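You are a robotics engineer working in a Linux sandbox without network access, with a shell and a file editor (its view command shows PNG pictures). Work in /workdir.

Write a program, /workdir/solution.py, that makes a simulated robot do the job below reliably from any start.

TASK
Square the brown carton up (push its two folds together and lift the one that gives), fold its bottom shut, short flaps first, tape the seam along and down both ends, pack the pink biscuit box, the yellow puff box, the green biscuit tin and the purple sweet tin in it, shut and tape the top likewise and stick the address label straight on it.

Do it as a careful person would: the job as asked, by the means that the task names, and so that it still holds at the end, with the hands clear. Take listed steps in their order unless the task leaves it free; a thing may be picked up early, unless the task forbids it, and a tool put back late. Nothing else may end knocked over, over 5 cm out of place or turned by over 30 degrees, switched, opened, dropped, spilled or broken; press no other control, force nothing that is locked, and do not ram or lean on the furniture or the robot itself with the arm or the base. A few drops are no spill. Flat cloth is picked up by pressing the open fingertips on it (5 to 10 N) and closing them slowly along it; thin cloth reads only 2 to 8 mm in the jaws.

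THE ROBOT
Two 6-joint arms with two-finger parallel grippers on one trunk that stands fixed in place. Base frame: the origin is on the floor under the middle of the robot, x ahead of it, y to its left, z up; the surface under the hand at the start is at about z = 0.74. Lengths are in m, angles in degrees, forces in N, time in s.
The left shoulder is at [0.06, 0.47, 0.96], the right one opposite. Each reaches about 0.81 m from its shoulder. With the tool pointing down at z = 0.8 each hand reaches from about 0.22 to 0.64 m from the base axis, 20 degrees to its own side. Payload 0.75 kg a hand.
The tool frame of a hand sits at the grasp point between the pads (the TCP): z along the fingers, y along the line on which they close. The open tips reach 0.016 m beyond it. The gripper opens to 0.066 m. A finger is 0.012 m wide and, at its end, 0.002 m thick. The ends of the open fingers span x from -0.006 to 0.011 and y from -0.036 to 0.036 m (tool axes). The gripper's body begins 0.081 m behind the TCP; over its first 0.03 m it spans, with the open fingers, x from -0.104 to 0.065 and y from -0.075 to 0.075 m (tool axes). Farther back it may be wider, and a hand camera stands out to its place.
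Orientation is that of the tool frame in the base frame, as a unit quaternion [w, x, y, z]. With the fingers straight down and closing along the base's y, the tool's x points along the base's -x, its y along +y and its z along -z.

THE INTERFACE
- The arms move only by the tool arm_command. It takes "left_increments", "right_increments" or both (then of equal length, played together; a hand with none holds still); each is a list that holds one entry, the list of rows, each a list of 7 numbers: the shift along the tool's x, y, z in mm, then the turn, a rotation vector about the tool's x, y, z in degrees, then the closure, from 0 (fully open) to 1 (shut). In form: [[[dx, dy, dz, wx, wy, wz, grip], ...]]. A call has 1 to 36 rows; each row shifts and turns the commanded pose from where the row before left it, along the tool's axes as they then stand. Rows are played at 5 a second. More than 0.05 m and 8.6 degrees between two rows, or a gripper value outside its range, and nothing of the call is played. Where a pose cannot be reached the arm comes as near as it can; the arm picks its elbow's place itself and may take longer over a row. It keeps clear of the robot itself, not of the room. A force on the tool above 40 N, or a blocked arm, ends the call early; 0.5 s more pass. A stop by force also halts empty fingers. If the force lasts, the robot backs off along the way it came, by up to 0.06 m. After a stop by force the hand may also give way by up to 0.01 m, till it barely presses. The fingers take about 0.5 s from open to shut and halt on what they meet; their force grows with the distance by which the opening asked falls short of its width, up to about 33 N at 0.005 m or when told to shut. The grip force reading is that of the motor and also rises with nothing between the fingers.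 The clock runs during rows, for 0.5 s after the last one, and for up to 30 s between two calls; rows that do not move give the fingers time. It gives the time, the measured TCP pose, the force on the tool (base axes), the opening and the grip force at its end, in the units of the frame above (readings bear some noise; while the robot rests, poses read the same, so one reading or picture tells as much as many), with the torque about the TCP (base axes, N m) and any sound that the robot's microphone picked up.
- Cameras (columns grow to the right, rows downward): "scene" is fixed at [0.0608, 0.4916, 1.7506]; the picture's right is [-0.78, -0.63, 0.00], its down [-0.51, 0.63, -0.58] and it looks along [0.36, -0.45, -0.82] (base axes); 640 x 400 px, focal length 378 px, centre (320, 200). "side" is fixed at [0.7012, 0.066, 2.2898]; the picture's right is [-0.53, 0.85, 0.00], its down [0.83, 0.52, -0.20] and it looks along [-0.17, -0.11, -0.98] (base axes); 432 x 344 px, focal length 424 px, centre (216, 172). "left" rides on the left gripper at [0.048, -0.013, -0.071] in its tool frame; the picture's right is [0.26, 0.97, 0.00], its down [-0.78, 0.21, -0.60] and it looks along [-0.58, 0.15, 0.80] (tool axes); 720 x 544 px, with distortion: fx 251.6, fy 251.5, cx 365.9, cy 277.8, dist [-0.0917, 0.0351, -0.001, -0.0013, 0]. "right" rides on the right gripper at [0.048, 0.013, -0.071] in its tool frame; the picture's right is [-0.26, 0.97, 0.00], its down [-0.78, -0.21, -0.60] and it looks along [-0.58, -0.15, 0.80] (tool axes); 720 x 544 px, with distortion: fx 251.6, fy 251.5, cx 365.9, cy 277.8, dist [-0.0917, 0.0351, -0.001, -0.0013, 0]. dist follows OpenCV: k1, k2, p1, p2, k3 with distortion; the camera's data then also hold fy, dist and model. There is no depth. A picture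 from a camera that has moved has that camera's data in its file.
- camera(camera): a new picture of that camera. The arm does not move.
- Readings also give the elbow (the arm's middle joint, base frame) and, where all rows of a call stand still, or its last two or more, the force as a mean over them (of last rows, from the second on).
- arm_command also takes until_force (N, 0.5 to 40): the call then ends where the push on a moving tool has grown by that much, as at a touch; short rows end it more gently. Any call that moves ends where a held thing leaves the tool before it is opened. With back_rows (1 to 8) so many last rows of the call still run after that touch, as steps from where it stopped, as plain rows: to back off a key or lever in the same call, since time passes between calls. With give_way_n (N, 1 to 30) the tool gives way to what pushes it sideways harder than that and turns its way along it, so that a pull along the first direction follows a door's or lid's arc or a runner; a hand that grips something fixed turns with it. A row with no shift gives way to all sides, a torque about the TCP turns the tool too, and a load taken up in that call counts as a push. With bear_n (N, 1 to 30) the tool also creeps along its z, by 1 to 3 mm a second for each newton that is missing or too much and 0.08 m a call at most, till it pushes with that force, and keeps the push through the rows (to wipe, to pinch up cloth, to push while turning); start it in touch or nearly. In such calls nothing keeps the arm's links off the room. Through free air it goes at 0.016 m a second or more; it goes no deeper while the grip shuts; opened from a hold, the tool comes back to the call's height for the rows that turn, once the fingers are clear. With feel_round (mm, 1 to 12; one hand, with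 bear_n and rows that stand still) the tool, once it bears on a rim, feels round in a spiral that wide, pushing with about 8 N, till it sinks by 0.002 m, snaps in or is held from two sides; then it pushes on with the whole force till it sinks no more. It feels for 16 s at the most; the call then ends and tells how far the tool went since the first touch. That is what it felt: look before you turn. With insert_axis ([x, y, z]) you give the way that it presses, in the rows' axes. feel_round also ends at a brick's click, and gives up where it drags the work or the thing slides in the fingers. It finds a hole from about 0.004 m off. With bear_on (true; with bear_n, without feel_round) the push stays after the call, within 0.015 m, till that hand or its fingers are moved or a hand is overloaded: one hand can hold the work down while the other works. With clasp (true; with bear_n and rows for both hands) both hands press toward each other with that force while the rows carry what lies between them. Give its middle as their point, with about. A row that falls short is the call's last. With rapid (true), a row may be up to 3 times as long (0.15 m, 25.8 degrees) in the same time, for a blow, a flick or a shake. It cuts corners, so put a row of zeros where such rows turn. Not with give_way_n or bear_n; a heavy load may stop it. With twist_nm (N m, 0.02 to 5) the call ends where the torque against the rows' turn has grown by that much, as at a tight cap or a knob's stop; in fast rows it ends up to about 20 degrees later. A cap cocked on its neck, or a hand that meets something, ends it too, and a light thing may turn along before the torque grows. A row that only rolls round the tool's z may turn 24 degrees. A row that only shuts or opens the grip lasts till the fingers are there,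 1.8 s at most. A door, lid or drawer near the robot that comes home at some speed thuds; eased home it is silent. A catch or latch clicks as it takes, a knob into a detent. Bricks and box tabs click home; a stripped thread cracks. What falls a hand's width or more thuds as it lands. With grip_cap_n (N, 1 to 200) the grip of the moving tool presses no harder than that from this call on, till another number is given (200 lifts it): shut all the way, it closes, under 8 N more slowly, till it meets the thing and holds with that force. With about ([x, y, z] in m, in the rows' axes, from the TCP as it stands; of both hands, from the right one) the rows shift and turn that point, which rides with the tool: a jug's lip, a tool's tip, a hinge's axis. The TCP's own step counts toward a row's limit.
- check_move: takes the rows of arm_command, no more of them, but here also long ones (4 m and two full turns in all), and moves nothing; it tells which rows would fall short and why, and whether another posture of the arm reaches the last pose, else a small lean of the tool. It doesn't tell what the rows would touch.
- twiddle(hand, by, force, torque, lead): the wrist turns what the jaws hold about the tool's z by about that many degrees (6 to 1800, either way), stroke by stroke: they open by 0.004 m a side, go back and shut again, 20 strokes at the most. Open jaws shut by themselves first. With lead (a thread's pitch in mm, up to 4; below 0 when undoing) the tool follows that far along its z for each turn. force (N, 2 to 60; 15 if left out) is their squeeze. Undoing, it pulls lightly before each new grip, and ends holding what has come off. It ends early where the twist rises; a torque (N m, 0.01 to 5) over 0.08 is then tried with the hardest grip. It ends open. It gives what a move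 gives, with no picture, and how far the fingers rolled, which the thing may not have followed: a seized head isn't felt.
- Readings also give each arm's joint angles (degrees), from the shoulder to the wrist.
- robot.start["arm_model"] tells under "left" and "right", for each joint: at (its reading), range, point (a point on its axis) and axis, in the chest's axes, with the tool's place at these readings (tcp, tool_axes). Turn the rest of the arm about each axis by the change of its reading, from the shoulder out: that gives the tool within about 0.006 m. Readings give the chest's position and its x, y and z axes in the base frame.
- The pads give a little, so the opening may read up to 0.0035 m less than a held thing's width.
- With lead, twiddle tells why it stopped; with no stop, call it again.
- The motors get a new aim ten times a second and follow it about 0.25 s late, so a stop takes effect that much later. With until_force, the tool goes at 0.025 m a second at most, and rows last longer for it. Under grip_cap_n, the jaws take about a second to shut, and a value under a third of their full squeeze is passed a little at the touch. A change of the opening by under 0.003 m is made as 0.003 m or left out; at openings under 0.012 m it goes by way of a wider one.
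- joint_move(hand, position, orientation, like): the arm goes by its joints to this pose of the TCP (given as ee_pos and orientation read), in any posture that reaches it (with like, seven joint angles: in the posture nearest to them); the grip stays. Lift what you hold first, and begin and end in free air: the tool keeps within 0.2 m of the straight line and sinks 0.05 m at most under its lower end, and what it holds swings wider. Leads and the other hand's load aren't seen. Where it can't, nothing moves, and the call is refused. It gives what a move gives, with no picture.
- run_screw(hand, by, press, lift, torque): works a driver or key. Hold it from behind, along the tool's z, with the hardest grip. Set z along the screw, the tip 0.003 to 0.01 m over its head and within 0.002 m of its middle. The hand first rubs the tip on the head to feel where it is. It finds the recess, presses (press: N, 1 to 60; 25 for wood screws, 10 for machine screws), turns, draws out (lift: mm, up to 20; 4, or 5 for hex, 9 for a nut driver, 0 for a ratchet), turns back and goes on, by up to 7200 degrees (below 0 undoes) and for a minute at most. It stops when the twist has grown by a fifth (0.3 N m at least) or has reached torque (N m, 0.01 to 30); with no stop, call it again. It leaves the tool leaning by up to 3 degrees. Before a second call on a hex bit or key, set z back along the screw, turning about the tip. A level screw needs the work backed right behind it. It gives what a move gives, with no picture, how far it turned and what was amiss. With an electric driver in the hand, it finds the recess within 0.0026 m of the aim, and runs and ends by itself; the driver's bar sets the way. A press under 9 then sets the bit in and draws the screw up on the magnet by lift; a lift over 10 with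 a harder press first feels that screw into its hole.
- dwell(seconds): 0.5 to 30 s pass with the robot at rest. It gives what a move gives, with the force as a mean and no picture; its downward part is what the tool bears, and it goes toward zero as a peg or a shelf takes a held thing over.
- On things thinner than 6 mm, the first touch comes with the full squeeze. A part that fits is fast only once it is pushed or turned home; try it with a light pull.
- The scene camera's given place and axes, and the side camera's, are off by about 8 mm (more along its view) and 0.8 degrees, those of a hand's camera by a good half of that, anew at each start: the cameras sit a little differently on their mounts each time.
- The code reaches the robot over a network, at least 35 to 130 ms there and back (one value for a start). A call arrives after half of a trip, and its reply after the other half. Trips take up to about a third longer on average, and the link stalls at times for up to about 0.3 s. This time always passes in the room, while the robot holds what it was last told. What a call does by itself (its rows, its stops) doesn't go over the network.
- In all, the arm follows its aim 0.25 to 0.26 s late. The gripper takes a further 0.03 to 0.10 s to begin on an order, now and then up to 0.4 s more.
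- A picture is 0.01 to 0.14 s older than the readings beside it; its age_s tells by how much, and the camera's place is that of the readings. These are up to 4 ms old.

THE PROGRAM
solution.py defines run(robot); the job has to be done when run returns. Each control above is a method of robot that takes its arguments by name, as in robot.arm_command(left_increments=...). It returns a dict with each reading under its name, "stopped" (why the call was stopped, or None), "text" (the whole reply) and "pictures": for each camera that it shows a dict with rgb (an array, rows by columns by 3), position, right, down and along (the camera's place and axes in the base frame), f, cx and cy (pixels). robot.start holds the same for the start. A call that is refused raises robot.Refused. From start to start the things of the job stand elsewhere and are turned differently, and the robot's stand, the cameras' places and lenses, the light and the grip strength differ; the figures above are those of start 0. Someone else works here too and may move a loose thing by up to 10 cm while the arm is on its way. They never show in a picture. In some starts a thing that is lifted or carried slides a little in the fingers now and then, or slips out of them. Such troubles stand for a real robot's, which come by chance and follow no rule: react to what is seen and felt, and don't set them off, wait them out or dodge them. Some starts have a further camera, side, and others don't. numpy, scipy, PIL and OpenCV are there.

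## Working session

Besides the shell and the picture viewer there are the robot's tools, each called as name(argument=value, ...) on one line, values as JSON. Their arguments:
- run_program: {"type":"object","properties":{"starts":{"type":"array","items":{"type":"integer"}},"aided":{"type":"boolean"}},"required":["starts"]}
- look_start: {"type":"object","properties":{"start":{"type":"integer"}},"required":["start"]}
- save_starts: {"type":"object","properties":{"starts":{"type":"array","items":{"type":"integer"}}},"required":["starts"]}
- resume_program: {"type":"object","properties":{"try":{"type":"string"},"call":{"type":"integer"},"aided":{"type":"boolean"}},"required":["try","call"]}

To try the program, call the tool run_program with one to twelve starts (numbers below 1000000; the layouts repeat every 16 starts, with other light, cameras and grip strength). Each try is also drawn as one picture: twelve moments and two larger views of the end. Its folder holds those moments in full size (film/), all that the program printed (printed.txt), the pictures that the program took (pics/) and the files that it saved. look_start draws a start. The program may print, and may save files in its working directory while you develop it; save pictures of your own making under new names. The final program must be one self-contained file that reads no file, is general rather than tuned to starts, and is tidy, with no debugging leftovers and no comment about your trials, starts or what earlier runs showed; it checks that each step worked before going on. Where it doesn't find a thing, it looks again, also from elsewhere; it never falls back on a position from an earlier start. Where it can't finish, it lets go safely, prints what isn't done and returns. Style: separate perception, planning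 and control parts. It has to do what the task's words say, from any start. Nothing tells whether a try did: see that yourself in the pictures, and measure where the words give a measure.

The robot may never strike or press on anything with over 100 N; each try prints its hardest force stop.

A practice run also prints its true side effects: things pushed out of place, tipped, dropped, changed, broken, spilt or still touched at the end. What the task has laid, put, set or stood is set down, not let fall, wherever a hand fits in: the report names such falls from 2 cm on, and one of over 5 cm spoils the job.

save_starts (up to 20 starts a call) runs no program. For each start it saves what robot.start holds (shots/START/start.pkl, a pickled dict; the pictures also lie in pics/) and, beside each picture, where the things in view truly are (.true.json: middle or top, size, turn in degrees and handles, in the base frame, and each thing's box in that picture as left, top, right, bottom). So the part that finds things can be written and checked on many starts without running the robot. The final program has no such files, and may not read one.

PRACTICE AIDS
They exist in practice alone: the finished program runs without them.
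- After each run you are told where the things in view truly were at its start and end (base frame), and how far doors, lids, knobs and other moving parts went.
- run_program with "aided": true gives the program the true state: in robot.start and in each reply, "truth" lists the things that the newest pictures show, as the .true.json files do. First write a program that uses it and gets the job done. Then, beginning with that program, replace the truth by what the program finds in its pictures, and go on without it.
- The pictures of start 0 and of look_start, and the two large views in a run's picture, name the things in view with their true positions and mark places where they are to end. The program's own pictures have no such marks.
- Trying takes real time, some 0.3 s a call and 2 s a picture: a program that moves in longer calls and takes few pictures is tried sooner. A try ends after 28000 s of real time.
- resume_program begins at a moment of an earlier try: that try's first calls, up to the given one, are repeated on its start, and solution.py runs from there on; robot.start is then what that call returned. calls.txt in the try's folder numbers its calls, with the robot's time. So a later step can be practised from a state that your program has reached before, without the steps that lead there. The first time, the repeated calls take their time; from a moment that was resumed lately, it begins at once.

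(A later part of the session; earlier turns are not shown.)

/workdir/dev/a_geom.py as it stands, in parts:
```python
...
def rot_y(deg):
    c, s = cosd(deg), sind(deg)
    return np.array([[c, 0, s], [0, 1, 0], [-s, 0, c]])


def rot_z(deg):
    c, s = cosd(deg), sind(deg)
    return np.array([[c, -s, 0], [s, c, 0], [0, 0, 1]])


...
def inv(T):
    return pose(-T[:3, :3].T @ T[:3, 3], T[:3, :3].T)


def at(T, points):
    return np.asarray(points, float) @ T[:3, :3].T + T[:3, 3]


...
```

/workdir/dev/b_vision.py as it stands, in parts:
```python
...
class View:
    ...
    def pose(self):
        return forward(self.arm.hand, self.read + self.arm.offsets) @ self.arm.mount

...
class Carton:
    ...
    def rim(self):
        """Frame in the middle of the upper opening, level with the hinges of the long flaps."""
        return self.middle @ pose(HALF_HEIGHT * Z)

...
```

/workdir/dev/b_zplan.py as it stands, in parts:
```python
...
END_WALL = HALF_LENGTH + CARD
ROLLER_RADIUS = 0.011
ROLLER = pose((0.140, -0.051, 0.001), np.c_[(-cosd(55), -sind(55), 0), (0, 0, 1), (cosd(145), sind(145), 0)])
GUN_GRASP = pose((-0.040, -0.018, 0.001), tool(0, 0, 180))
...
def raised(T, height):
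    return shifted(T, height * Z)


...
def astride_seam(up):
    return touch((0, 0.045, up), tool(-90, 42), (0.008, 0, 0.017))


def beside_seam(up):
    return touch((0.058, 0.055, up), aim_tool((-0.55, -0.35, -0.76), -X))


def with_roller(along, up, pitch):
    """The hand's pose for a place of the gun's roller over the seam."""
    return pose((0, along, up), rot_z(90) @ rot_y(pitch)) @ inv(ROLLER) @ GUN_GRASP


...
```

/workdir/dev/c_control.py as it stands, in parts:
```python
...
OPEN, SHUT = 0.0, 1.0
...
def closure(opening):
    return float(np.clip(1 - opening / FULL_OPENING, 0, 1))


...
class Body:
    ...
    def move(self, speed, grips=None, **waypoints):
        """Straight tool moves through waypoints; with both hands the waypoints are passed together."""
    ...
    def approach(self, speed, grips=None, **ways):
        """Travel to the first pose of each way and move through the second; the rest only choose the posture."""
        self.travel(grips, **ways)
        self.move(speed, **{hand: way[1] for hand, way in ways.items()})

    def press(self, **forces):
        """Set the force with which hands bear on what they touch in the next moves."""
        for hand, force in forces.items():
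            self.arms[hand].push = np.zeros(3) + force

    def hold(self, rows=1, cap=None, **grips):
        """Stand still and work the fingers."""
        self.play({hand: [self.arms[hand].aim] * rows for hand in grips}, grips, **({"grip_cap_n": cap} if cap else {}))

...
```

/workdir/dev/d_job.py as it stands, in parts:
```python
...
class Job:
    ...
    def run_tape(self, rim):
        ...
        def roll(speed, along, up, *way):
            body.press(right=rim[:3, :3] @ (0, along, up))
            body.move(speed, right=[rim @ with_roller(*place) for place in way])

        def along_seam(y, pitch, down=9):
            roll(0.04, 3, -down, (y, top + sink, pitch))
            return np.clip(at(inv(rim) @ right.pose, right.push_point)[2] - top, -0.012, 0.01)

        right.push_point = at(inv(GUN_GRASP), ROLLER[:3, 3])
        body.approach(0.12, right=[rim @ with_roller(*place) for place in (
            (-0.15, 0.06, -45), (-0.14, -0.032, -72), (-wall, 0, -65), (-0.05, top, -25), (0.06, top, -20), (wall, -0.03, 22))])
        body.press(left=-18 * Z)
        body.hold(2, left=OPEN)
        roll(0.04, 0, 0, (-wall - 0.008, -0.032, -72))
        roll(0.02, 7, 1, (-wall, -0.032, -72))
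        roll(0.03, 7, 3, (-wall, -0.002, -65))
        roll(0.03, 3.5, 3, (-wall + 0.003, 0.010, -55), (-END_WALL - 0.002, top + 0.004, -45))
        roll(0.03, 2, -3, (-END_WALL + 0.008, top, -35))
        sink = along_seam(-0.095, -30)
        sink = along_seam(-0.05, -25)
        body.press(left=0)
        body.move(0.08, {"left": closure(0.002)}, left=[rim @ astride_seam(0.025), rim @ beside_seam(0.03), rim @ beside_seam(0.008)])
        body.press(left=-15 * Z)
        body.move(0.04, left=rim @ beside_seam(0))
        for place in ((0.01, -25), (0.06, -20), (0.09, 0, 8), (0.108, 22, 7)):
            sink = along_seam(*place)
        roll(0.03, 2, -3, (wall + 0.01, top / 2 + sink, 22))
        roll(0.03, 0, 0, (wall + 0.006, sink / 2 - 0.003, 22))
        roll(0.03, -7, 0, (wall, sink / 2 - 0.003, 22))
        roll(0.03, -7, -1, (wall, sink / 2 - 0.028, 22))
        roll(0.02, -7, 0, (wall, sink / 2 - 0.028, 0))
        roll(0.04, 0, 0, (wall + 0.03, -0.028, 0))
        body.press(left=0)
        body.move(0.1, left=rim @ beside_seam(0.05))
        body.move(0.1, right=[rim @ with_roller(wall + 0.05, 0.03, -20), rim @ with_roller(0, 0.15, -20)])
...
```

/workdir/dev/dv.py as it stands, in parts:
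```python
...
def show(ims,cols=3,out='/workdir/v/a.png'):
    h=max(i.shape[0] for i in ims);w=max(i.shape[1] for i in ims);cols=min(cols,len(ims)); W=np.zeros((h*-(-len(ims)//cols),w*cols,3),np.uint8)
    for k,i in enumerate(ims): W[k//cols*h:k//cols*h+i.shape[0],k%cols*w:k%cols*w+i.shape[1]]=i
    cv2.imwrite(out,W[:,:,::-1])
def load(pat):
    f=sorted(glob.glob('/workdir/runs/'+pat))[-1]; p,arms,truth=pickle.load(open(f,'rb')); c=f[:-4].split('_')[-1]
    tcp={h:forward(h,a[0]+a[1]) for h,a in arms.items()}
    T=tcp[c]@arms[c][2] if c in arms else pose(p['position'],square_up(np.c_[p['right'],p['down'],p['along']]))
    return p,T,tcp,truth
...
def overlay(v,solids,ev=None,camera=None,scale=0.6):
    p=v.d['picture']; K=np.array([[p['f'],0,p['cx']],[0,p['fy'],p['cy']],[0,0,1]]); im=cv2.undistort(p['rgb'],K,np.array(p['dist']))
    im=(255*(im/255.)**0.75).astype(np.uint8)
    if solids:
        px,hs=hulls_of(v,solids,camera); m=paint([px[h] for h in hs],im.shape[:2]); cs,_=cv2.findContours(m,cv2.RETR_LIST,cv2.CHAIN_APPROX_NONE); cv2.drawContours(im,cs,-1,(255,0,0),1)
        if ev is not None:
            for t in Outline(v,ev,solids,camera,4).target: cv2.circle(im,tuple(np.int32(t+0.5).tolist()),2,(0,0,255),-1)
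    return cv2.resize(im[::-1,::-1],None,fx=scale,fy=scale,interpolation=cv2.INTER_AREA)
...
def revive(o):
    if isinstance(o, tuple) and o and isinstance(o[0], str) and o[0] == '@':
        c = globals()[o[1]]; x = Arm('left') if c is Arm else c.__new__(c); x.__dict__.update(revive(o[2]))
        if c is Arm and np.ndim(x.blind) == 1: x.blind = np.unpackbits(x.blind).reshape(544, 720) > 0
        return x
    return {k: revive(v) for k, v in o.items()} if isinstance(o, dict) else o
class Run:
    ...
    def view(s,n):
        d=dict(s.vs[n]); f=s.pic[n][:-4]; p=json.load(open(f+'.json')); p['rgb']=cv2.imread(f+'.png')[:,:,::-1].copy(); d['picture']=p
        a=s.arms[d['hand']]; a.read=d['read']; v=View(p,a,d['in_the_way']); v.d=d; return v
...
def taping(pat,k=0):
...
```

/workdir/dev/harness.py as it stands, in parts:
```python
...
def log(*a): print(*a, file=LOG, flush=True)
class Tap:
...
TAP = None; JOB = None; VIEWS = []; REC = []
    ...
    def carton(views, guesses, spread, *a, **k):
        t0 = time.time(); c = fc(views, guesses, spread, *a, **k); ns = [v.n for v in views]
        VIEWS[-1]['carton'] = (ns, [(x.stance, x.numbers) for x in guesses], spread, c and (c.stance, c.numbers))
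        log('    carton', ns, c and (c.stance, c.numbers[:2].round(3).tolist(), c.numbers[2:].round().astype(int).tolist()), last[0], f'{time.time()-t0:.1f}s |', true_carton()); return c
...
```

```bash
cd /workdir/dev; W=200 ./lg 091_start3 | tail -30; python3 - <<'E'
exec(open('dv.py').read())
for s in (0,1,4,9): taping(f'091_start{s}',0)
taping('091_start1',1)
E
```

```text
 thing 106 purple sweet tin (([0.468, 0.455, 0.785]), 0) true [0.477, 0.448, 0.766] yaw 55.0 tilt 0
 thing 109 green biscuit tin (([0.547, 0.4 , 0.785]), 0) true [0.555, 0.393, 0.766] yaw 55.0 tilt 0
 thing 113 tape gun (([ 0.468, -0.4 , 0.769]), 12) true [0.459, -0.405, 0.769] yaw 10.0 tilt 0
 thing 113 address label (([ 0.673, -0.417, 0.815]), -7) true [0.666, -0.426, 0.815] yaw -98.0 tilt 0
== 2 square the carton up
 > square_up call 113 t=166
 carton [116, 117] ('lying', [0.459, 0.012], [1, 87, 0, 0, 0, 0]) (346, 1, 100) 0.6s | mid [0.458 0.007 0.746] yaw 0.0 tilt 0 lw=2 
 > drag_flat call 117 t=170
 carton [130, 131] ('lying', [0.452, -0.053], [-1, 88, 0, 0, 0, 0]) (315, 1, 100) 0.5s | mid [ 0.453 -0.026 0.746] yaw 0.0 tilt 0 lw=2 
 > pop_open call 131 t=186
 carton [156, 157] ('lying', [0.456, -0.046], [-1, 64, 0, 0, 0, 0]) (250, 3, 100) 0.5s | mid [ 0.456 -0.052 0.777] yaw -2.0 tilt 0 lw=26 
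 > raise_walls call 157 t=226
 carton [180, 181] ('lying', [0.45, -0.059], [2, 15, 0, 0, 0, 0]) (255, 9, 100) 0.6s | mid [ 0.448 -0.063 0.816] yaw 0.0 tilt 0 lw=75 
== 3 stand it bottom up
 > stand_up call 181 t=263
 TROUBLE 181 the right hand cannot work from [ 0.31 -0.216 0.949] [('stand_up', 1440), ('approach', 1180), ('travel', 1169), ('posture_for', 678)]
 181 l p [0.374 0.06 1.031] err [ 0.2 0.5 -3.2] F [-0.1, 0.3, -2.5] w 0.0661
 181 r p [ 0.375 -0.161 1.034] err [1.1 1.2 0. ] F [3.5, 3.7, 0.3] w 0.0661
 > let_go call 181 t=263
 > park call 189 t=273
== 3 stand it bottom up
 > stand_up call 190 t=276
 TROUBLE 190 the right hand cannot work from [ 0.31 -0.216 0.949] [('stand_up', 1440), ('approach', 1180), ('travel', 1169), ('posture_for', 678)]
 190 l p [0.396 0.348 1.008] err [ 2.1 -0.7 0.1] F [4.8, -1.4, 1.2] w 0.0661
 190 r p [ 0.396 -0.348 1.008] err [2.2 0.8 0.2] F [0.2, 0.0, 1.9] w 0.0661
 > let_go call 190 t=276
 > park call 198 t=285
== 3 stand it bottom up
gave up
end 199 286.7 mid [ 0.448 -0.063 0.816] yaw 0.0 tilt 0 lw~75 
091_start0 251 [ -3 -135 -40] e[-3 -2 -8] p-72 w21.7 | 252 [ 0 -122 -42] e[ 0  3 -10] p-70 w21.7 rip | 253 [ 2 -118 -11] e[2 7 -9] p-63 w22.0 rip, rip | 254 [ 5 -92 17] e[5 24 1] p-46 w21.7 | 255 [ 2 -95 14] e[2 11 1] p-36 w21.7 rip | 256 [ 0 -82 14] e[0 13 1] p-31 w21.7 rip | 257 [-1 -39 14] e[-1 11 0] p-25 w21.7 rip | 258 L e[0 0 1] | 259 L e[-1 2 2] | 260 [0 21 14] e[0 11 0] p-25 w21.7 rip | 261 [-2 69 14] e[-2 9 0] p-19 w21.7 rip, rip | 262 [-4 95 13] e[-4 5 -1] p2 w21.7 | 263 [-5 117 11] e[-5 9 -2] p24 w21.7 | 264 [-8 148 -9] e[-8 14 -14] p20 w21.7 | 265 [-2 134 -9] e[-2 3 -5] p20 w21.7 | 266 [ 1 116 -15] e[ 1 -8 -11] p19 w23.0 | 267 [ 1 116 -38] e[ 1 -9 -10] p19 w23.0 | 268 [ 3 116 -38] e[3 -9 -9] p-3 w23.0 snap | 269 [-2 157 -34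] e[-2 2 -6] p-1 w23.2 | 270 L e[0 2 -4]
091_start1 324 [ 0 -134 -39] e[0 -1 -7] p-72 w21.8 | 325 [ 1 -122 -41] e[1 3 -9] p-69 w22.1 rip | 326 [ 3 -115  -8] e[3 9 -6] p-63 w22.7 rip | 327 [ 4 -96 19] e[4 19 3] p-46 w21.8 | 328 [ 3 -93 17] e[3 12 5] p-36 w21.8 rip | 329 [ 3 -82 17] e[3 13 5] p-31 w21.8 rip | 330 [ 0 -37 17] e[0 13 -1] p-25 w21.8 rip | 331 L e[-1 -1 1] | 332 L e[-1 1 3] | 333 [0 22 17] e[0 12 0] p-25 w21.8 rip | 334 [-2 71 16] e[-2 11 0] p-20 w21.8 rip, rip | 335 [-3 99 14] e[-3 9 -2] p2 w21.8 rip | 336 [-5 121 12] e[-5 13 -3] p23 w21.8 rip | 337 [-6 150 -7] e[-6 15 -13] p20 w21.8 | 338 [ 0 132 -8] e[0 2 -5] p21 w21.8 | 339 [ 5 111 -16] e[ 5 -14 -12] p19 w23.5 rip | 340 [ 4 110 -39] e[ 4 -15 -11] p19 w23.3 | 341 [ 6 110 -35] e[ 6 -14 -7] p-2 w23.4 snap | 342 [-1 157 -34] e[-1 3 -6] p-1 w23.5 | 343 L e[-1 0 -5]
091_start4 307 [ -1 -133 -40] e[-1 -1 -8] p-72 w21.9 | 308 [ 1 -119 -42] e[ 1  6 -10] p-70 w22.4 rip | 309 [ 0 -113 -11] e[0 11 -9] p-63 w22.7 rip | 310 [ 4 -104  16] e[4 12 0] p-45 w22.7 | 311 [ -2 -107  2] e[-2 -2 -10] p-34 w22.7 | 312 [ -7 -107  -8] e[-7 -12 -20] p-28 w22.7 | 313 [-9 -79 -17] e[-9 -29 -18] p-21 w25.4 rip | 314 L e[-7 -2 7] | 315 L e[-7 0 1] | 316 [-7 -10 -17] e[-7 -20 -17] p-22 w23.0 | 317 [-6 23 -16] e[-6 -37 -16] p-16 w25.9 | 318 [-8 103 -10] e[-8 13 -10] p0 w26.7 | 319 [-7 123 -10] e[-7 15 -11] p22 w24.6 snap | 320 [-4 141 -5] e[-4 6 0] p23 w24.0 | 321 [ 2 130 -3] e[2 -1 6] p23 w23.8 | 322 [8 85 -1] e[ 8 -40  8] p24 w23.5 | 323 [9 79 -9] e[ 9 -45 25] p28 w24.0 | 324 [12 75 -3] e[12 -49 31] p7 w24.8 | 325 [ 6 136 -9] e[ 6 -18 19] p5 w25.9 | 326 L e[0 1 -4]
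091_start9 248 [ 0 -134 -39] e[0 -1 -7] p-72 w21.6 | 249 [ 2 -123 -41] e[2 1 -9] p-70 w21.6 rip | 250 [ 5 -117  -8] e[5 7 -6] p-63 w22.1 rip | 251 [ 5 -94 19] e[5 22 2] p-46 w21.6 | 252 [ 3 -94 17] e[3 11 4] p-36 w21.6 rip | 253 [ 3 -83 16] e[3 12 4] p-31 w21.6 rip | 254 [ 1 -39 16] e[1 11 -1] p-25 w21.6 rip | 255 L e[-1 -1 0] | 256 L e[-1 1 2] | 257 [-2 25 16] e[-2 15 0] p-26 w21.6 rip | 258 [-1 68 16] e[-1 8 0] p-19 w21.6 rip, rip | 259 [-3 97 14] e[-3 7 -2] p2 w21.6 rip | 260 [-4 117 12] e[-4 9 -2] p24 w21.6 rip | 261 [-6 147 -8] e[-6 13 -14] p20 w21.6 | 262 [ 0 133 -8] e[0 3 -4] p21 w21.6 | 263 [ 3 114 -13] e[ 3 -11 -10] p19 w23.5 rip | 264 [ 3 113 -37] e[ 3 -12 -9] p19 w23.2 rip | 265 [ 4 113 -35] e[ 4 -12 -7] p-2 w23.5 snap | 266 [-2 156 -33] e[-2 1 -5] p-1 w23.0 | 267 L e[-1 1 -3]
091_start1 525 [ -2 -133 -36] e[-2 0 -4] p-72 w21.7 | 526 [ 1 -119 -38] e[1 5 -6] p-70 w22.4 rip | 527 [ 1 -114  -5] e[1 10 -3] p-63 w22.7 rip, rip | 528 [ 3 -94 19] e[3 22 3] p-46 w21.8 | 529 [ 1 -93 17] e[1 12 4] p-36 w21.7 rip | 530 [ 0 -82 17] e[0 13 4] p-31 w21.7 rip | 531 [-4 -35 17] e[-4 15 0] p-26 w21.7 rip | 532 L e[1 -1 0] | 533 L e[1 0 3] | 534 [-2 22 16] e[-2 12 -1] p-25 w21.7 rip, rip | 535 [-4 72 16] e[-4 12 0] p-20 w21.7 rip | 536 [-6 100 14] e[-6 10 -2] p1 w21.7 rip, rip | 537 [-11 130 -5] e[-11 22 -19] p20 w21.8 | 538 [-7 147 -17] e[-7 13 -11] p20 w21.7 | 539 [-1 131 -16] e[-1 1 -7] p21 w21.7 | 540 [ 5 112 -19] e[ 5 -13 -10] p19 w23.4 rip | 541 [ 4 110 -43] e[ 4 -14 -9] p19 w23.3 snap, rip | 542 [ 6 112 -37] e[ 6 -13 -3] p-1 w23.3 snap | 543 [-1 157 -31] e[-1 3 -3] p-1 w23.4 | 544 L e[1 0 -4]
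```

```bash
cd /workdir/dev; python3 - <<'E'
exec(open('dv.py').read())
taping('091_start0',1)
R=Run('091_start0')
for n,t,w,r,H in R.rec:
    if 251<=n<=269 and 'right' in H: print(n,H['right']['F'],H['right']['push'].round(1),H['right']['q'].round())
R=Run('091_start9')
for n,t,w,r,H in R.rec:
    if 248<=n<=266 and 'right' in H: print(n,H['right']['F'],H['right']['push'].round(1))
E
W=170 ./lg 091_start0 | sed -n '/== 6/,/TROUBLE/p' | grep -v heard; ls /workdir/runs/091_start0/; cat /workdir/runs/091_start0/printed.txt | tail -20
```

```text
091_start0 325 [ -4 -131 -40] e[-4 1 -8] p-72 w21.7 | 326 [ 0 -122 -40] e[0 3 -8] p-70 w21.7 rip | 327 [ -1 -117 -12] e[-1  7 -10] p-63 w22.0 rip, rip | 328 [ 3 -93 17] e[3 22 0] p-46 w21.7 | 329 [ 4 -94 14] e[4 11 2] p-36 w21.7 rip | 330 [-1 -82 14] e[-1 13 1] p-31 w21.7 rip | 331 [-4 -38 14] e[-4 12 0] p-25 w21.7 rip | 332 L e[1 -1 0] | 333 L e[0 0 1] | 334 [-3 22 15] e[-3 12 1] p-25 w21.7 rip | 335 [-4 68 14] e[-4 8 0] p-19 w21.7 rip | 336 [-6 98 13] e[-6 8 -1] p1 w21.7 | 337 [-9 118 12] e[-9 10 -2] p24 w21.7 | 338 [-10 149 -9] e[-10 15 -14] p20 w21.7 snap | 339 [-4 134 -10] e[-4 3 -6] p20 w21.7 | 340 [ 2 116 -17] e[ 2 -9 -13] p18 w23.2 | 341 [ 1 114 -39] e[ 1 -11 -11] p18 w23.2 | 342 [ 1 114 -36] e[ 1 -11 -8] p-2 w23.5 | 343 [-4 155 -34] e[-4 0 -6] p-1 w23.5 | 344 L e[-2 1 -4]
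251 [7.2, 1.3, -6.7] [0. 0. 0.] [ 15.  31.  98. -46. -49.  71.]
252 [9.5, -2.1, -7.5] [-5.2  4.7  1. ] [ 17.  30. 100. -44. -49.  67.]
253 [6.5, -3.3, -8.1] [-5.2  4.7  3. ] [ 19.  24. 100. -46. -44.  65.]
254 [7.0, 3.2, -5.7] [-2.6  2.4  3. ] [ 28.  14. 103. -40. -35.  46.]
255 [5.2, 2.6, -1.0] [-1.5  1.3 -3. ] [ 32.  11. 106. -32. -32.  29.]
256 [4.8, 2.1, 2.1] [-2.2  2.  -9. ] [ 36.  10. 107. -26. -30.  19.]
257 [4.2, 3.2, 1.7] [-2.2  2.  -9. ] [ 46.   8. 110.  -7. -28.  -3.]
260 [-1.2, -3.6, 6.4] [-2.2  2.  -9. ] [ 55.   9. 109.  13. -28. -22.]
261 [-0.1, -4.5, 5.0] [-2.2  2.  -9. ] [ 65.  11. 106.  33. -31. -45.]
262 [-1.0, -4.4, 3.2] [-2.2  2.  -8. ] [ 77.  18.  99.  50. -38. -80.]
263 [0.3, -5.4, 2.6] [-2.2  2.  -7. ] [  86.   29.   91.   57.  -45. -106.]
264 [-0.4, -6.4, -3.2] [-1.5  1.3 -3. ] [  88.   32.   86.   61.  -47. -105.]
265 [0.3, 0.7, -1.2] [0. 0. 0.] [  87.   32.   87.   59.  -47. -104.]
266 [-2.2, 11.4, -6.3] [ 5.2 -4.7  0. ] [  85.   32.   88.   58.  -48. -101.]
267 [-3.5, 4.4, -2.0] [ 5.2 -4.7 -1. ] [ 84.  34.  89.  56. -50. -97.]
268 [-2.0, 10.3, -6.8] [ 5.2 -4.7  0. ] [ 78.  25.  97.  50. -45. -73.]
269 [0.5, -6.0, -3.0] [0. 0. 0.] [ 83.  28.  92.  55. -45. -79.]
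248 [8.3, 2.6, -7.1] [0. 0. 0.]
249 [10.7, -2.8, -6.8] [-5.3  4.6  1. ]
250 [10.3, -0.7, -7.7] [-5.3  4.6  3. ]
251 [6.6, 3.6, -6.4] [-2.7  2.3  3. ]
252 [5.0, 2.1, -0.7] [-1.5  1.3 -3. ]
253 [4.9, 2.7, 3.4] [-2.3  2.  -9. ]
254 [3.5, 4.0, 0.7] [-2.3  2.  -9. ]
257 [1.6, 1.0, 2.7] [-2.3  2.  -9. ]
258 [-0.1, -3.0, 5.4] [-2.3  2.  -9. ]
259 [0.0, -4.7, 2.1] [-2.3  2.  -8. ]
260 [0.2, -5.6, 1.9] [-2.3  2.  -7. ]
261 [-0.7, -6.5, -2.4] [-1.5  1.3 -3. ]
262 [-0.1, 1.4, -2.0] [0. 0. 0.]
263 [-1.6, 10.5, -6.6] [ 5.3 -4.6  0. ]
264 [-3.4, 2.9, -1.6] [ 5.3 -4.6 -1. ]
265 [-2.3, 9.6, -7.8] [ 5.3 -4.6  0. ]
266 [-0.7, -5.5, -3.0] [0. 0. 0.]
== 6 tape the bottom
 > tape_seam call 225 t=335
 carton [228, 229] ('bottom up', [0.419, -0.028], [47, 2, 46, 47, 95, 95]) (319, 2, 100) 0.2s | mid [ 0.42 -0.026 0.864] yaw 47.0 tilt 90 bbf=45 fbf=45 lbf=96 lw=88 rbf=9
 carton [235] ('bottom up', [0.419, -0.028], [48, 2, 90, 90, 95, 95]) (146, 0, 50) 0.1s | mid [ 0.42 -0.026 0.864] yaw 47.0 tilt 90 bbf=90 fbf=90 lbf=96 lw=88 rbf=96 
 > take_gun call 235 t=343
 thing 238 tape gun (([ 0.406, -0.422, 0.769]), 10) true [0.41, -0.42, 0.769] yaw 10.0 tilt 0
 thing 242 tape gun (([ 0.404, -0.422, 0.769]), 9) true [0.41, -0.42, 0.769] yaw 10.0 tilt 0
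 > run_tape call 247 t=368
 > put_gun_back call 271 t=421
 > seam_is_taped call 277 t=438
 tape 280 #############################################################################################............
 tape 280 ......#
 tape 283 ############################################################################################?????????????
 tape 283 #######
 tape 286 ?????##?#####################################################################################............
 tape 286 ##.....
 tape 290 ..........................################################???????????????????????????????????????????????
 tape 290 .......
 TROUBLE 290 the tape does not cover the seam and both ends [('tape_seam', 1507), ('require', 1231)]
== 6 tape the bottom
 > tape_seam call 299 t=472
 carton [302, 303] ('bottom up', [0.424, -0.02], [45, 2, 88, 86, 95, 95]) (367, 3, 100) 0.3s | mid [ 0.426 -0.018 0.864] yaw 45.0 tilt 90 bbf=90 btf~2 fbf=90 lbf=96 lw=88
 carton [309] ('bottom up', [0.429, -0.025], [45, 2, 90, 90, 95, 95]) (151, 0, 50) 0.1s | mid [ 0.429 -0.022 0.864] yaw 45.0 tilt 90 bbf=90 btf~2 fbf=90 lbf=96 lw=88 rbf=
 > take_gun call 309 t=482
 thing 312 tape gun (([ 0.406, -0.423, 0.769]), 10) true [0.41, -0.421, 0.769] yaw 10.0 tilt 0
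 thing 316 tape gun (([ 0.404, -0.423, 0.769]), 9) true [0.41, -0.421, 0.769] yaw 10.0 tilt 0
 > run_tape call 321 t=506
 > put_gun_back call 345 t=559
 > seam_is_taped call 351 t=577
 tape 354 #############################################################################################............
 tape 354 .....#.
 tape 357 ############################################################################################.....????????
 tape 357 #######
 tape 360 #?##?########################################################################################............
 tape 360 #......
 tape 364 .........................####################################????????????????????????????????????????????
 tape 364 .......
 TROUBLE 364 the tape does not cover the seam and both ends [('tape_seam', 1507), ('require', 1231)]
== 6 tape the bottom
gave up
end 373 610.7 mid [ 0.436 -0.015 0.864] yaw 42.0 tilt 90 bbf~90 fbf=90 lbf=96 lw=88 rbf=96 
calls.txt
film
film.png
log.txt
pics
printed.txt
rec.pkl
solution.py
state_000.pkl
state_102.pkl
state_110.pkl
state_114.pkl
state_128.pkl
state_155.pkl
state_181.pkl
state_192.pkl
state_214.pkl
state_225.pkl
state_235.pkl
state_247.pkl
state_271.pkl
state_277.pkl
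state_290.pkl
state_298.pkl
state_299.pkl
state_309.pkl
state_321.pkl
state_345.pkl
state_351.pkl
state_364.pkl
state_372.pkl
state_end.pkl
Trouble in trying to tape the bottom: the tape does not cover the seam and both ends
Trouble in trying to tape the bottom: the tape does not cover the seam and both ends
```

```bash
cd /workdir/dev; python3 - <<'E'
s=open('d_job.py').read()
old=s[s.index('        body.press(left=-18 * Z)\n        body.hold(2, left=OPEN)'):s.index('        roll(0.03, 2, -3, (wall + 0.01')]
new='''        body.press(left=rim[:3, :3] @ (0, -3, -18))
        body.hold(2, left=OPEN)
        roll(0.04, 0, 0, (-wall - 0.008, -0.032, -72))
        roll(0.02, 7, 1, (-wall, -0.032, -72))
        roll(0.03, 7, 3, (-wall, -0.002, -65))
        roll(0.03, 3, 3, (-wall, 0.016, -55), (-END_WALL - 0.004, top + 0.012, -45))
        roll(0.03, 2, 0, (-END_WALL + 0.006, top + 0.012, -38))
        roll(0.03, 2, -3, (-END_WALL + 0.008, top, -35))
        sink = along_seam(-0.095, -30)
        sink = along_seam(-0.05, -25)
        body.press(left=0)
        body.move(0.08, {"left": closure(0.002)}, left=[rim @ astride_seam(0.025), rim @ beside_seam(0.03), rim @ beside_seam(0.008)])
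        body.press(left=-15 * Z)
        body.move(0.04, left=rim @ beside_seam(0))
        for place in ((0.01, -25), (0.06, -25), (0.08, -20, 11), (0.095, -10, 11), (0.1, 5, 11), (0.104, 22, 10)):
            sink = along_seam(*place)
'''
open('d_job.py','w').write(s.replace(old,new))
E
./mk 'RESUME="/workdir/runs/091_start0/state_247.pkl"
FILM=("run_tape",); FILM_CAMS=("scene",); FILM_FROM=262
def EXPERIMENT(j):
    j.run_tape(j.carton.rim); j.put_gun_back(); log(j.seam_is_taped())'
```

```text
(no output)
```

resume_program(try="091_start0", call=247, aided=true)

```text
start 0: the program ran to its end; ended at 465 s after 59 calls; force stops 0; side effects: none; picture: runs/092_start0/film.png
truly, at the start (base frame, m): brown carton middle [0.378, -0.036, 0.742], turned -94.0 degrees; pink biscuit box middle [0.341, 0.322, 0.766], turned -27.0 degrees; brown carton inside top [0.336, -0.033, 0.818], turned -94.0 degrees; yellow puff box middle [0.384, 0.407, 0.766], turned -27.0 degrees; green biscuit tin middle [0.437, 0.273, 0.766], turned -27.0 degrees; purple sweet tin middle [0.481, 0.359, 0.766], turned -27.0 degrees; address label middle [0.613, -0.431, 0.815], turned -90.0 degrees; brown carton left bottom flap middle [0.299, 0.005, 0.748], turned to 0.0 degrees (shut 90.0, open 0.0); brown carton front bottom flap middle [0.292, -0.029, 0.742], turned to 0.0 degrees (shut 90.0, open 0.0); brown carton left wall middle [0.381, -0.001, 0.748], turned to 2.0 degrees (shut 90.0, open 0.0); brown carton back bottom flap middle [0.281, -0.179, 0.751], turned to 0.0 degrees (shut 90.0, open 0.0); brown carton back wall middle [0.367, -0.185, 0.751], turned to 178.0 degrees (shut 90.0, open 0.0); order board middle [0.403, 0.344, 0.744], turned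 -27.0 degrees; brown carton left top flap middle [0.463, -0.007, 0.748], turned to 0.0 degrees (shut 90.0, open 0.0); brown carton front top flap middle [0.464, -0.042, 0.742], turned to 0.0 degrees (shut 90.0, open 0.0); brown carton back top flap middle [0.453, -0.192, 0.751], turned to 0.0 degrees (shut 90.0, open 0.0)
truly, at the end (base frame, m): brown carton middle [0.37, -0.069, 0.864], turned -45.0 degrees; pink biscuit box middle [0.341, 0.322, 0.766], turned -27.0 degrees; brown carton inside top [0.424, -0.015, 0.906], turned -45.0 degrees; yellow puff box middle [0.384, 0.407, 0.766], turned -27.0 degrees; green biscuit tin middle [0.437, 0.273, 0.766], turned -27.0 degrees; purple sweet tin middle [0.481, 0.359, 0.766], turned -27.0 degrees; address label middle [0.613, -0.431, 0.815], turned -90.0 degrees; brown carton left bottom flap middle [0.372, 0.035, 0.905], turned to 95.6 degrees (shut 90.0, open 0.0); brown carton right bottom flap middle [0.478, -0.068, 0.904], turned to 95.6 degrees (shut 90.0, open 0.0); brown carton front bottom flap middle [0.396, -0.042, 0.912], turned to 90.5 degrees (shut 90.0, open 0.0); brown carton back bottom flap middle [0.454, 0.01, 0.912], turned to 90.5 degrees (shut 90.0, open 0.0); brown carton left wall middle [0.346, 0.063, 0.864], turned to 88.4 degrees (shut 90.0, open 0.0); brown carton right wall middle [0.505, -0.095, 0.864], turned to 88.4 degrees (shut 90.0, open 0.0); brown carton back wall middle [0.481, 0.037, 0.864], turned to 91.6 degrees (shut 90.0, open 0.0); brown carton right top flap middle [0.504, -0.095, 0.782], turned to 0.0 degrees (shut 90.0, open 0.0); brown carton left top flap middle [0.346, 0.063, 0.782], turned to -0.0 degrees (shut 90.0, open 0.0)
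truly, parts that move: brown carton left bottom flap turns from 90 (shut) to 0 (open) degrees: 0 at the start, -0.7 to 164.4 on the way, 95.6 at the end; brown carton front bottom flap turns from 90 (shut) to 0 (open) degrees: 0 at the start, -0.3 to 90.6 on the way, 90.5 at the end; brown carton left wall turns from 90 (shut) to 0 (open) degrees: 2 at the start, 2 to 135 on the way, 88.4 at the end; brown carton back bottom flap turns from 90 (shut) to 0 (open) degrees: 0 at the start, -0.2 to 90.5 on the way, 90.5 at the end; brown carton back wall turns from 90 (shut) to 0 (open) degrees: 178 at the start, 45 to 178 on the way, 91.6 at the end; brown carton left top flap turns from 90 (shut) to 0 (open) degrees: 0 at the start, 0 to 0 on the way, -0 at the end; brown carton front top flap turns from 90 (shut) to 0 (open) degrees: 0 at the start, -0.5 to 1.3 on the way, 0.3 at the end; brown carton back top flap turns from 90 (shut) to 0 (open) degrees: 0 at the start, 0 to 3.9 on the way, 2.1 at the end
```

```bash
cd /workdir/dev; cat >> dv.py <<'E'
def taping(pat,k=0,F=False):
    R=Run(pat); L=open(R.d+'log.txt').read().split('\n'); st=[int(l.split('call')[1].split()[0]) for l in L if '> run_tape' in l][k]
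    heard={int(l.split()[1]):l.split('heard: ')[1] for l in L if 'heard' in l}
    c=revive(pickle.load(open(R.d+f'state_{st:03d}.pkl','rb'))[2]).carton; out=[]
    for n,t,w,_,H in R.rec:
        if n>st+3:
            if w[0]=='put_gun_back': break
            if 'right' in H:
                P,G=(inv(c.rim)@H['right'][k]@inv(GUN_GRASP)@ROLLER for k in ('pose','goal')); i=lambda v:','.join(str(int(round(x))) for x in v)
                out.append(f"{n} {i(P[:3,3]*1000)} e{i((P-G)[1:3,3]*1000)} p{-np.degrees(np.arctan2(P[2,0],P[1,0])):.0f} w{H['right']['width']*1000:.1f} {heard.get(n,'')}"+(f" F{i(c.rim[:3,:3].T@H['right']['F'])}" if F else ''))
    print(pat,' | '.join(out).replace('  ',' '))
E
python3 - <<'E'
exec(open('dv.py').read())
taping('092',0,True)
R=Run('092'); print(R.pic)
E
grep tape /workdir/runs/092*/log.txt
```

```text
092 251 -3,-134,-39 e-2,-7 p-72 w21.7 F6,-5,-8 | 252 0,-122,-43 e2,-11 p-70 w21.7 rip F4,-9,-7 | 253 1,-118,-12 e7,-10 p-63 w22.0 rip, rip F3,-6,-7 | 254 4,-96,27 e21,2 p-46 w21.7 F6,-3,-6 | 255 1,-94,20 e14,-4 p-39 w21.7 F7,-3,-6 | 256 2,-94,14 e11,1 p-36 w21.7 F1,0,1 | 257 2,-83,14 e12,1 p-31 w21.7 rip F5,-2,2 | 258 0,-38,14 e12,0 p-25 w21.7 rip F5,-1,4 | 261 -1,21,14 e11,0 p-25 w21.7 rip F-4,-4,7 | 262 -1,69,14 e9,1 p-25 w21.7 rip, rip F-3,-3,7 | 264 -2,87,14 e7,0 p-19 w21.7 F-3,-2,7 | 266 -3,98,13 e3,-1 p-8 w21.7 F-3,-2,6 | 268 -6,105,11 e5,-2 p8 w21.7 F-3,-4,5 | 270 -5,111,9 e7,-3 p24 w21.7 F-3,-3,4 | 272 -7,148,-12 e13,-14 p20 w21.7 F-5,-5,-3 | 274 -2,134,-11 e3,-6 p20 w21.7 F1,0,-2 | 276 3,118,-16 e-6,-11 p19 w23.0 snap, rip F6,10,-6 | 278 3,118,-40 e-7,-10 p18 w23.0 rip F0,5,-2 | 280 3,116,-38 e-8,-8 p-2 w23.0 snap F6,8,-7 | 282 -3,156,-34 e2,-6 p-1 w23.0 F-4,-3,-3 | 286 -3,0,140 e0,-10 p-20 w22.0 F1,1,-5
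{306: '/workdir/runs/092_start0/pics/347_right.png', 302: '/workdir/runs/092_start0/pics/343_left.png', 299: '/workdir/runs/092_start0/pics/340_right.png', 296: '/workdir/runs/092_start0/pics/336_left.png', 287: '/workdir/runs/092_start0/pics/327_scene.png', 285: '/workdir/runs/092_start0/pics/325_scene.png', 283: '/workdir/runs/092_start0/pics/323_scene.png', 281: '/workdir/runs/092_start0/pics/321_scene.png', 279: '/workdir/runs/092_start0/pics/319_scene.png', 277: '/workdir/runs/092_start0/pics/317_scene.png', 275: '/workdir/runs/092_start0/pics/315_scene.png', 273: '/workdir/runs/092_start0/pics/313_scene.png', 271: '/workdir/runs/092_start0/pics/311_scene.png', 269: '/workdir/runs/092_start0/pics/309_scene.png', 267: '/workdir/runs/092_start0/pics/307_scene.png', 265: '/workdir/runs/092_start0/pics/305_scene.png', 263: '/workdir/runs/092_start0/pics/303_scene.png'}
  > run_tape  call 247 t=368
    snap 263 run_tape mid [ 0.425 -0.018  0.864] yaw 45.0 tilt 90 bbf=90 btf=3 bw=92 fbf=91 ftf=0 lbf=96 ltf=-0 lw=88 rbf~96 rtf~0 rw~88  [0.502, -0.102, 0.864]
    snap 265 run_tape mid [ 0.425 -0.018  0.864] yaw 45.0 tilt 90 bbf=90 btf=3 bw=92 fbf=91 ftf=0 lbf=96 ltf=-0 lw=88 rbf~96 rtf~0 rw~88  [0.502, -0.102, 0.864]
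    snap 267 run_tape mid [ 0.425 -0.018  0.864] yaw 45.0 tilt 90 bbf=90 btf=3 bw=92 fbf=91 ftf=0 lbf=96 ltf=-0 lw=88 rbf~96 rtf~0 rw~88  [0.502, -0.102, 0.864]
    snap 269 run_tape mid [ 0.425 -0.018  0.864] yaw 45.0 tilt 90 bbf=90 btf=3 bw=92 fbf=91 ftf=0 lbf=96 ltf=-0 lw=88 rbf~96 rtf~0 rw~88  [0.502, -0.102, 0.864]
    snap 271 run_tape mid [ 0.425 -0.018  0.864] yaw 45.0 tilt 90 bbf=90 btf=3 bw=92 fbf=91 ftf=0 lbf=96 ltf=-0 lw=88 rbf~96 rtf~0 rw~88  [0.502, -0.102, 0.864]
    snap 273 run_tape mid [ 0.425 -0.018  0.864] yaw 45.0 tilt 90 bbf=90 btf=3 bw=92 fbf=91 ftf=0 lbf=96 ltf=-0 lw=88 rbf~96 rtf~0 rw~88  [0.502, -0.102, 0.864]
    snap 275 run_tape mid [ 0.425 -0.018  0.864] yaw 45.0 tilt 90 bbf=90 btf=3 bw=92 fbf=91 ftf=0 lbf=96 ltf=-0 lw=88 rbf~96 rtf~0 rw~88  [0.502, -0.102, 0.864]
    snap 277 run_tape mid [ 0.425 -0.018  0.864] yaw 45.0 tilt 90 bbf=90 btf=3 bw=92 fbf=91 ftf=0 lbf=96 ltf=-0 lw=88 rbf~96 rtf~0 rw~88  [0.502, -0.102, 0.864]
    snap 279 run_tape mid [ 0.425 -0.018  0.864] yaw 45.0 tilt 90 bbf=90 btf=3 bw=92 fbf=90 ftf=0 lbf=96 ltf=-0 lw=88 rbf~96 rtf~0 rw~88  [0.502, -0.102, 0.864]
    snap 281 run_tape mid [ 0.426 -0.018  0.864] yaw 45.0 tilt 90 bbf=90 btf=3 bw=92 fbf=90 ftf=0 lbf=96 ltf=-0 lw=88 rbf~96 rtf~0 rw~88  [0.502, -0.102, 0.864]
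    snap 283 run_tape mid [ 0.426 -0.018  0.864] yaw 45.0 tilt 90 bbf=90 btf=3 bw=92 fbf=90 ftf=0 lbf=96 ltf=-0 lw=88 rbf~96 rtf~0 rw~88  [0.502, -0.102, 0.864]
    snap 285 run_tape mid [ 0.426 -0.016  0.864] yaw 45.0 tilt 90 bbf=90 btf=2 bw=92 fbf=90 ftf=0 lbf=96 ltf=-0 lw=88 rbf~96 rtf~0 rw~88  [0.502, -0.102, 0.864]
    snap 287 run_tape mid [ 0.426 -0.016  0.864] yaw 45.0 tilt 90 bbf=90 btf=2 bw=92 fbf=90 ftf=0 lbf=96 ltf=-0 lw=88 rbf~96 rtf~0 rw~88  [0.502, -0.102, 0.864]
  > seam_is_taped  call 293 t=443
    tape 296 #############################################################################################............
    tape 296 .....#.
    tape 299 ##########################################################################################???????????????
    tape 299 #######
    tape 302 ??###########################################################################################............
    tape 302 .......
    tape 306 ........................##################################???????????????????????????????????????????????
    tape 306 .......
```

```bash
cd /workdir/dev; rm -f /workdir/v/a.png; python3 - <<'E'
exec(open('dv.py').read())
R=Run('092'); ims=[]
for n in (296,302):
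    v=R.view(n); ims.append(overlay(v,None,scale=1.0)[100:480,120:620])
for n in (265,271,277,281):
    im=cv2.imread(R.pic[n])[:,:,::-1]; ims.append(cv2.resize(im[110:262,200:400],None,fx=2.5,fy=2.5,interpolation=cv2.INTER_CUBIC))
show(ims,3)
E
```

```text
(no output)
```

View /workdir/v/a.png

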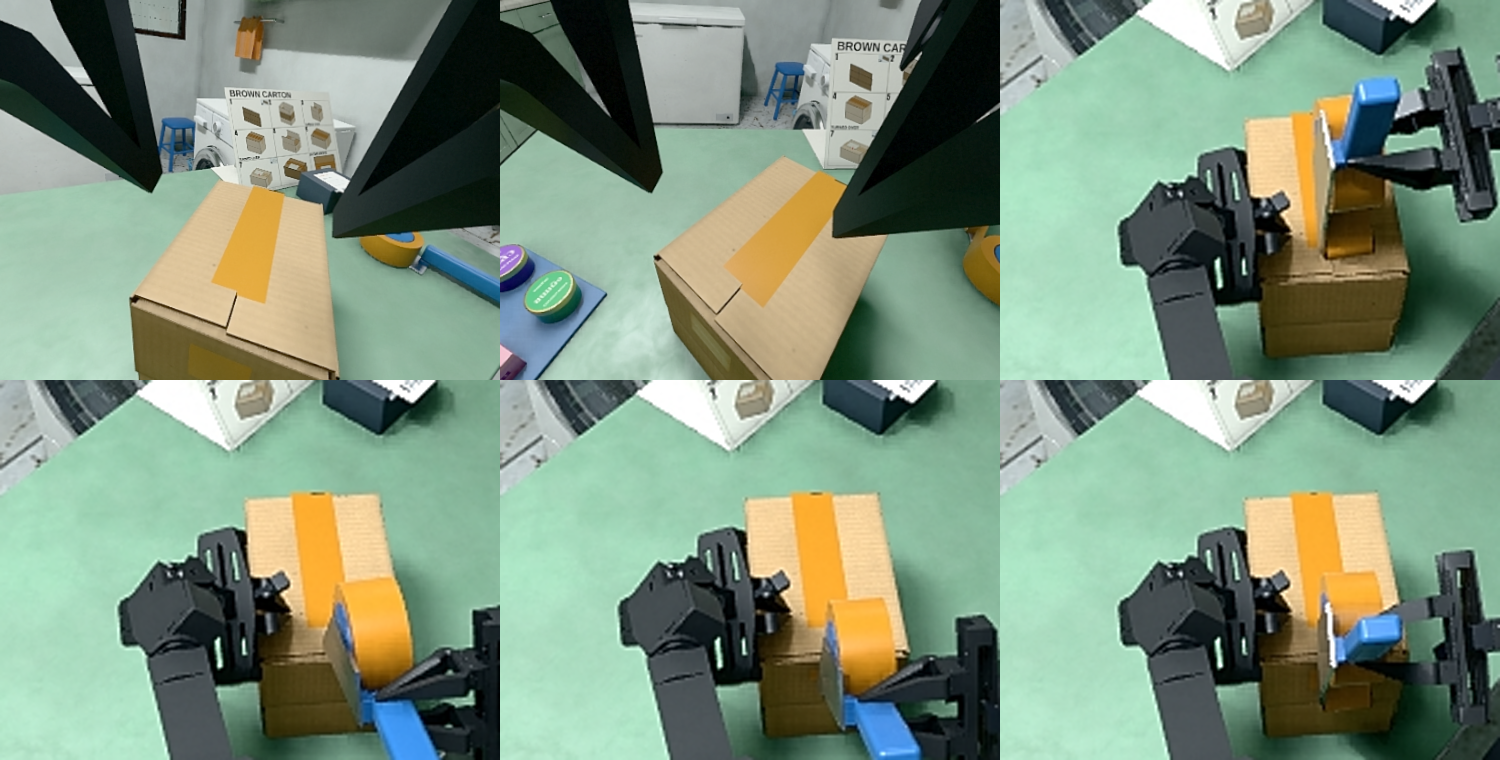

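```bash
cd /workdir/dev; cat > x3.py <<'E'
RESUME="/workdir/runs/091_start0/state_247.pkl"
def EXPERIMENT(j):
    b=j.body; right=j.right; rim=j.carton.rim; top=0.0015+ROLLER_RADIUS+0.0015
    right.push_point = at(inv(GUN_GRASP), ROLLER[:3, 3])
    b.approach(0.12, right=[rim @ with_roller(*p) for p in ((-0.06,0.08,-30),(-0.06,0.03,-25),(0.1,top,22))])
    b.press(right=-9*Z); b.move(0.04,right=rim@with_roller(-0.06,top,-25)); b.move(0.04,right=rim@with_roller(-0.045,top,-25))
    b.press(left=0)
    b.move(0.08, {"left": closure(0.002)}, left=[rim @ astride_seam(0.025), rim @ beside_seam(0.03), rim @ beside_seam(0.008)])
    b.press(left=-15 * Z); b.move(0.04, left=rim @ beside_seam(0))
    def one(tag,y0,pitch,dx,force,roll=0,yaw=0,end=0.097):
        def P(y,z): return rim@pose((dx,y,z),rot_z(yaw)@rot_y(roll))@with_roller(0,0,pitch)
        b.press(right=0); b.move(0.1,right=[raised(right.goal,0.05),P(y0,0.07),P(y0,0.025)]); b.press(right=rim[:3,:3]@(0,2,-force)); out=[]
        for y in np.arange(y0,end+0.001,0.011):
            b.heard=''; b.move(0.04,right=P(y,top)); r=at(inv(rim)@right.pose,right.push_point)*1000
            out.append(f"{r[1]:.0f}"+b.heard.replace('heard: ','').replace('rip','R').replace('snap','S').replace(', ',''))
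        log(tag,r.round(),' '.join(out),right.width); TAP.camera(camera='scene')
    one('plain',0.02,-25,0,9)
    one('dx+6',0.02,-25,0.006,9)
    one('roll+4',0.02,-25,0,9,4)
    one('roll-4',0.02,-25,0,9,-4)
    one('pitch0',0.02,0,0,9)
E
./mk x3.py
```

```text
(no output)
```

resume_program(try="092_start0", call=247)

```text
start 0: the program ran to its end; ended at 435 s after 56 calls; force stops 0; side effects: post carton back bottom is still touched; post gun is still touched; picture: runs/093_start0/film.png
truly, at the start (base frame, m): brown carton middle [0.378, -0.036, 0.742], turned -94.0 degrees; pink biscuit box middle [0.341, 0.322, 0.766], turned -27.0 degrees; brown carton inside top [0.336, -0.033, 0.818], turned -94.0 degrees; yellow puff box middle [0.384, 0.407, 0.766], turned -27.0 degrees; green biscuit tin middle [0.437, 0.273, 0.766], turned -27.0 degrees; purple sweet tin middle [0.481, 0.359, 0.766], turned -27.0 degrees; address label middle [0.613, -0.431, 0.815], turned -90.0 degrees; brown carton left bottom flap middle [0.299, 0.005, 0.748], turned to 0.0 degrees (shut 90.0, open 0.0); brown carton front bottom flap middle [0.292, -0.029, 0.742], turned to 0.0 degrees (shut 90.0, open 0.0); brown carton left wall middle [0.381, -0.001, 0.748], turned to 2.0 degrees (shut 90.0, open 0.0); brown carton back bottom flap middle [0.281, -0.179, 0.751], turned to 0.0 degrees (shut 90.0, open 0.0); brown carton back wall middle [0.367, -0.185, 0.751], turned to 178.0 degrees (shut 90.0, open 0.0); order board middle [0.403, 0.344, 0.744], turned -27.0 degrees; brown carton left top flap middle [0.463, -0.007, 0.748], turned to 0.0 degrees (shut 90.0, open 0.0); brown carton front top flap middle [0.464, -0.042, 0.742], turned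 to 0.0 degrees (shut 90.0, open 0.0); brown carton back top flap middle [0.453, -0.192, 0.751], turned to 0.0 degrees (shut 90.0, open 0.0)
truly, at the end (base frame, m): brown carton middle [0.369, -0.072, 0.864], turned -45.0 degrees; pink biscuit box middle [0.341, 0.322, 0.766], turned -27.0 degrees; brown carton inside top [0.423, -0.018, 0.906], turned -45.0 degrees; yellow puff box middle [0.384, 0.407, 0.766], turned -27.0 degrees; green biscuit tin middle [0.437, 0.273, 0.766], turned -27.0 degrees; purple sweet tin middle [0.481, 0.359, 0.766], turned -27.0 degrees; address label middle [0.613, -0.431, 0.815], turned -90.0 degrees; brown carton left bottom flap middle [0.371, 0.032, 0.904], turned to 95.7 degrees (shut 90.0, open 0.0); blue tape gun middle [0.314, 0.069, 1.068], turned -43.0 degrees; brown carton back bottom flap middle [0.453, 0.007, 0.912], turned to 90.6 degrees (shut 90.0, open 0.0); brown carton back wall middle [0.48, 0.034, 0.864], turned to 91.7 degrees (shut 90.0, open 0.0); brown carton left wall middle [0.345, 0.06, 0.864], turned to 88.3 degrees (shut 90.0, open 0.0); brown carton front bottom flap middle [0.396, -0.045, 0.912], turned to 90.5 degrees (shut 90.0, open 0.0); brown carton right bottom flap middle [0.478, -0.071, 0.904], turned to 96.9 degrees (shut 90.0, open 0.0); brown carton back top flap middle [0.479, 0.033, 0.778], turned to 2.7 degrees (shut 90.0, open 0.0); brown carton left top flap middle [0.345, 0.06, 0.781], turned to -0.0 degrees (shut 90.0, open 0.0)
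truly, parts that move: brown carton left bottom flap turns from 90 (shut) to 0 (open) degrees: 0 at the start, 0 to 95.7 on the way, 95.7 at the end; brown carton front bottom flap turns from 90 (shut) to 0 (open) degrees: 0 at the start, 0 to 90.6 on the way, 90.5 at the end; brown carton left wall turns from 90 (shut) to 0 (open) degrees: 2 at the start, 2 to 88.4 on the way, 88.3 at the end; brown carton back bottom flap turns from 90 (shut) to 0 (open) degrees: 0 at the start, 0 to 90.6 on the way, 90.6 at the end; brown carton back wall turns from 90 (shut) to 0 (open) degrees: 178 at the start, 91.6 to 178 on the way, 91.7 at the end; brown carton left top flap turns from 90 (shut) to 0 (open) degrees: 0 at the start, 0 to 0 on the way, -0 at the end; brown carton front top flap turns from 90 (shut) to 0 (open) degrees: 0 at the start, 0 to 0 on the way, 0 at the end; brown carton back top flap turns from 90 (shut) to 0 (open) degrees: 0 at the start, 0 to 4.3 on the way, 2.7 at the end
```

```bash
cd /workdir/dev; ./lg | grep -v heard
```

```text
093_start0/
plain [ -0. 102. 13.] 29SR 35 47R 59 70R 81R 93 102 0.0217
dx+6 [ 4. 102. 13.] 26SR 33 45R 57 68R 80R 90 102R 0.0217
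roll+4 [ 1. 100. 13.] 27SR 33 43R 56 67R 80R 90 100R 0.0217
roll-4 [ -0. 100. 14.] 28SR 35 45R 57 69R 79R 89 100R 0.0217
pitch0 [-3. 99. 11.] 27R 30 41 52R 65R 76 88 99 0.0217
end 303 435.1 mid [ 0.42 -0.026 0.864] yaw 47.0 tilt 90 bbf~90 fbf~90 lbf~96 lw~88 rbf~96 
```

```bash
cd /workdir/dev; rm -f /workdir/v/a.png; python3 - <<'E'
exec(open('dv.py').read())
R=Run('093'); ims=[]
for n in sorted(R.pic):
    im=cv2.imread(R.pic[n])[:,:,::-1]; ims.append(cv2.resize(im[140:240,230:350],None,fx=4,fy=4,interpolation=cv2.INTER_CUBIC))
show(ims,3)
E
grep heard /workdir/runs/093*/log.txt | awk '{printf "%s@%s%s%s ", $2,$3,$5,$6}'
```

```text
250@373.4rip 252@379.7rip 255@384.1snap,rip 257@386.2rip 259@388.2rip 260@389.2rip 265@395.1snap,rip 267@397.1rip 269@399.1rip 270@400.1rip 272@402.2rip 275@405.9snap,rip 277@408.0rip 279@410.0rip 280@411.0rip 282@413.1rip 285@417.0snap,rip 287@419.0rip 289@421.2rip 290@422.2rip 292@424.2rip 294@427.0snap 295@428.0rip 298@431.1rip 299@432.1rip 
```

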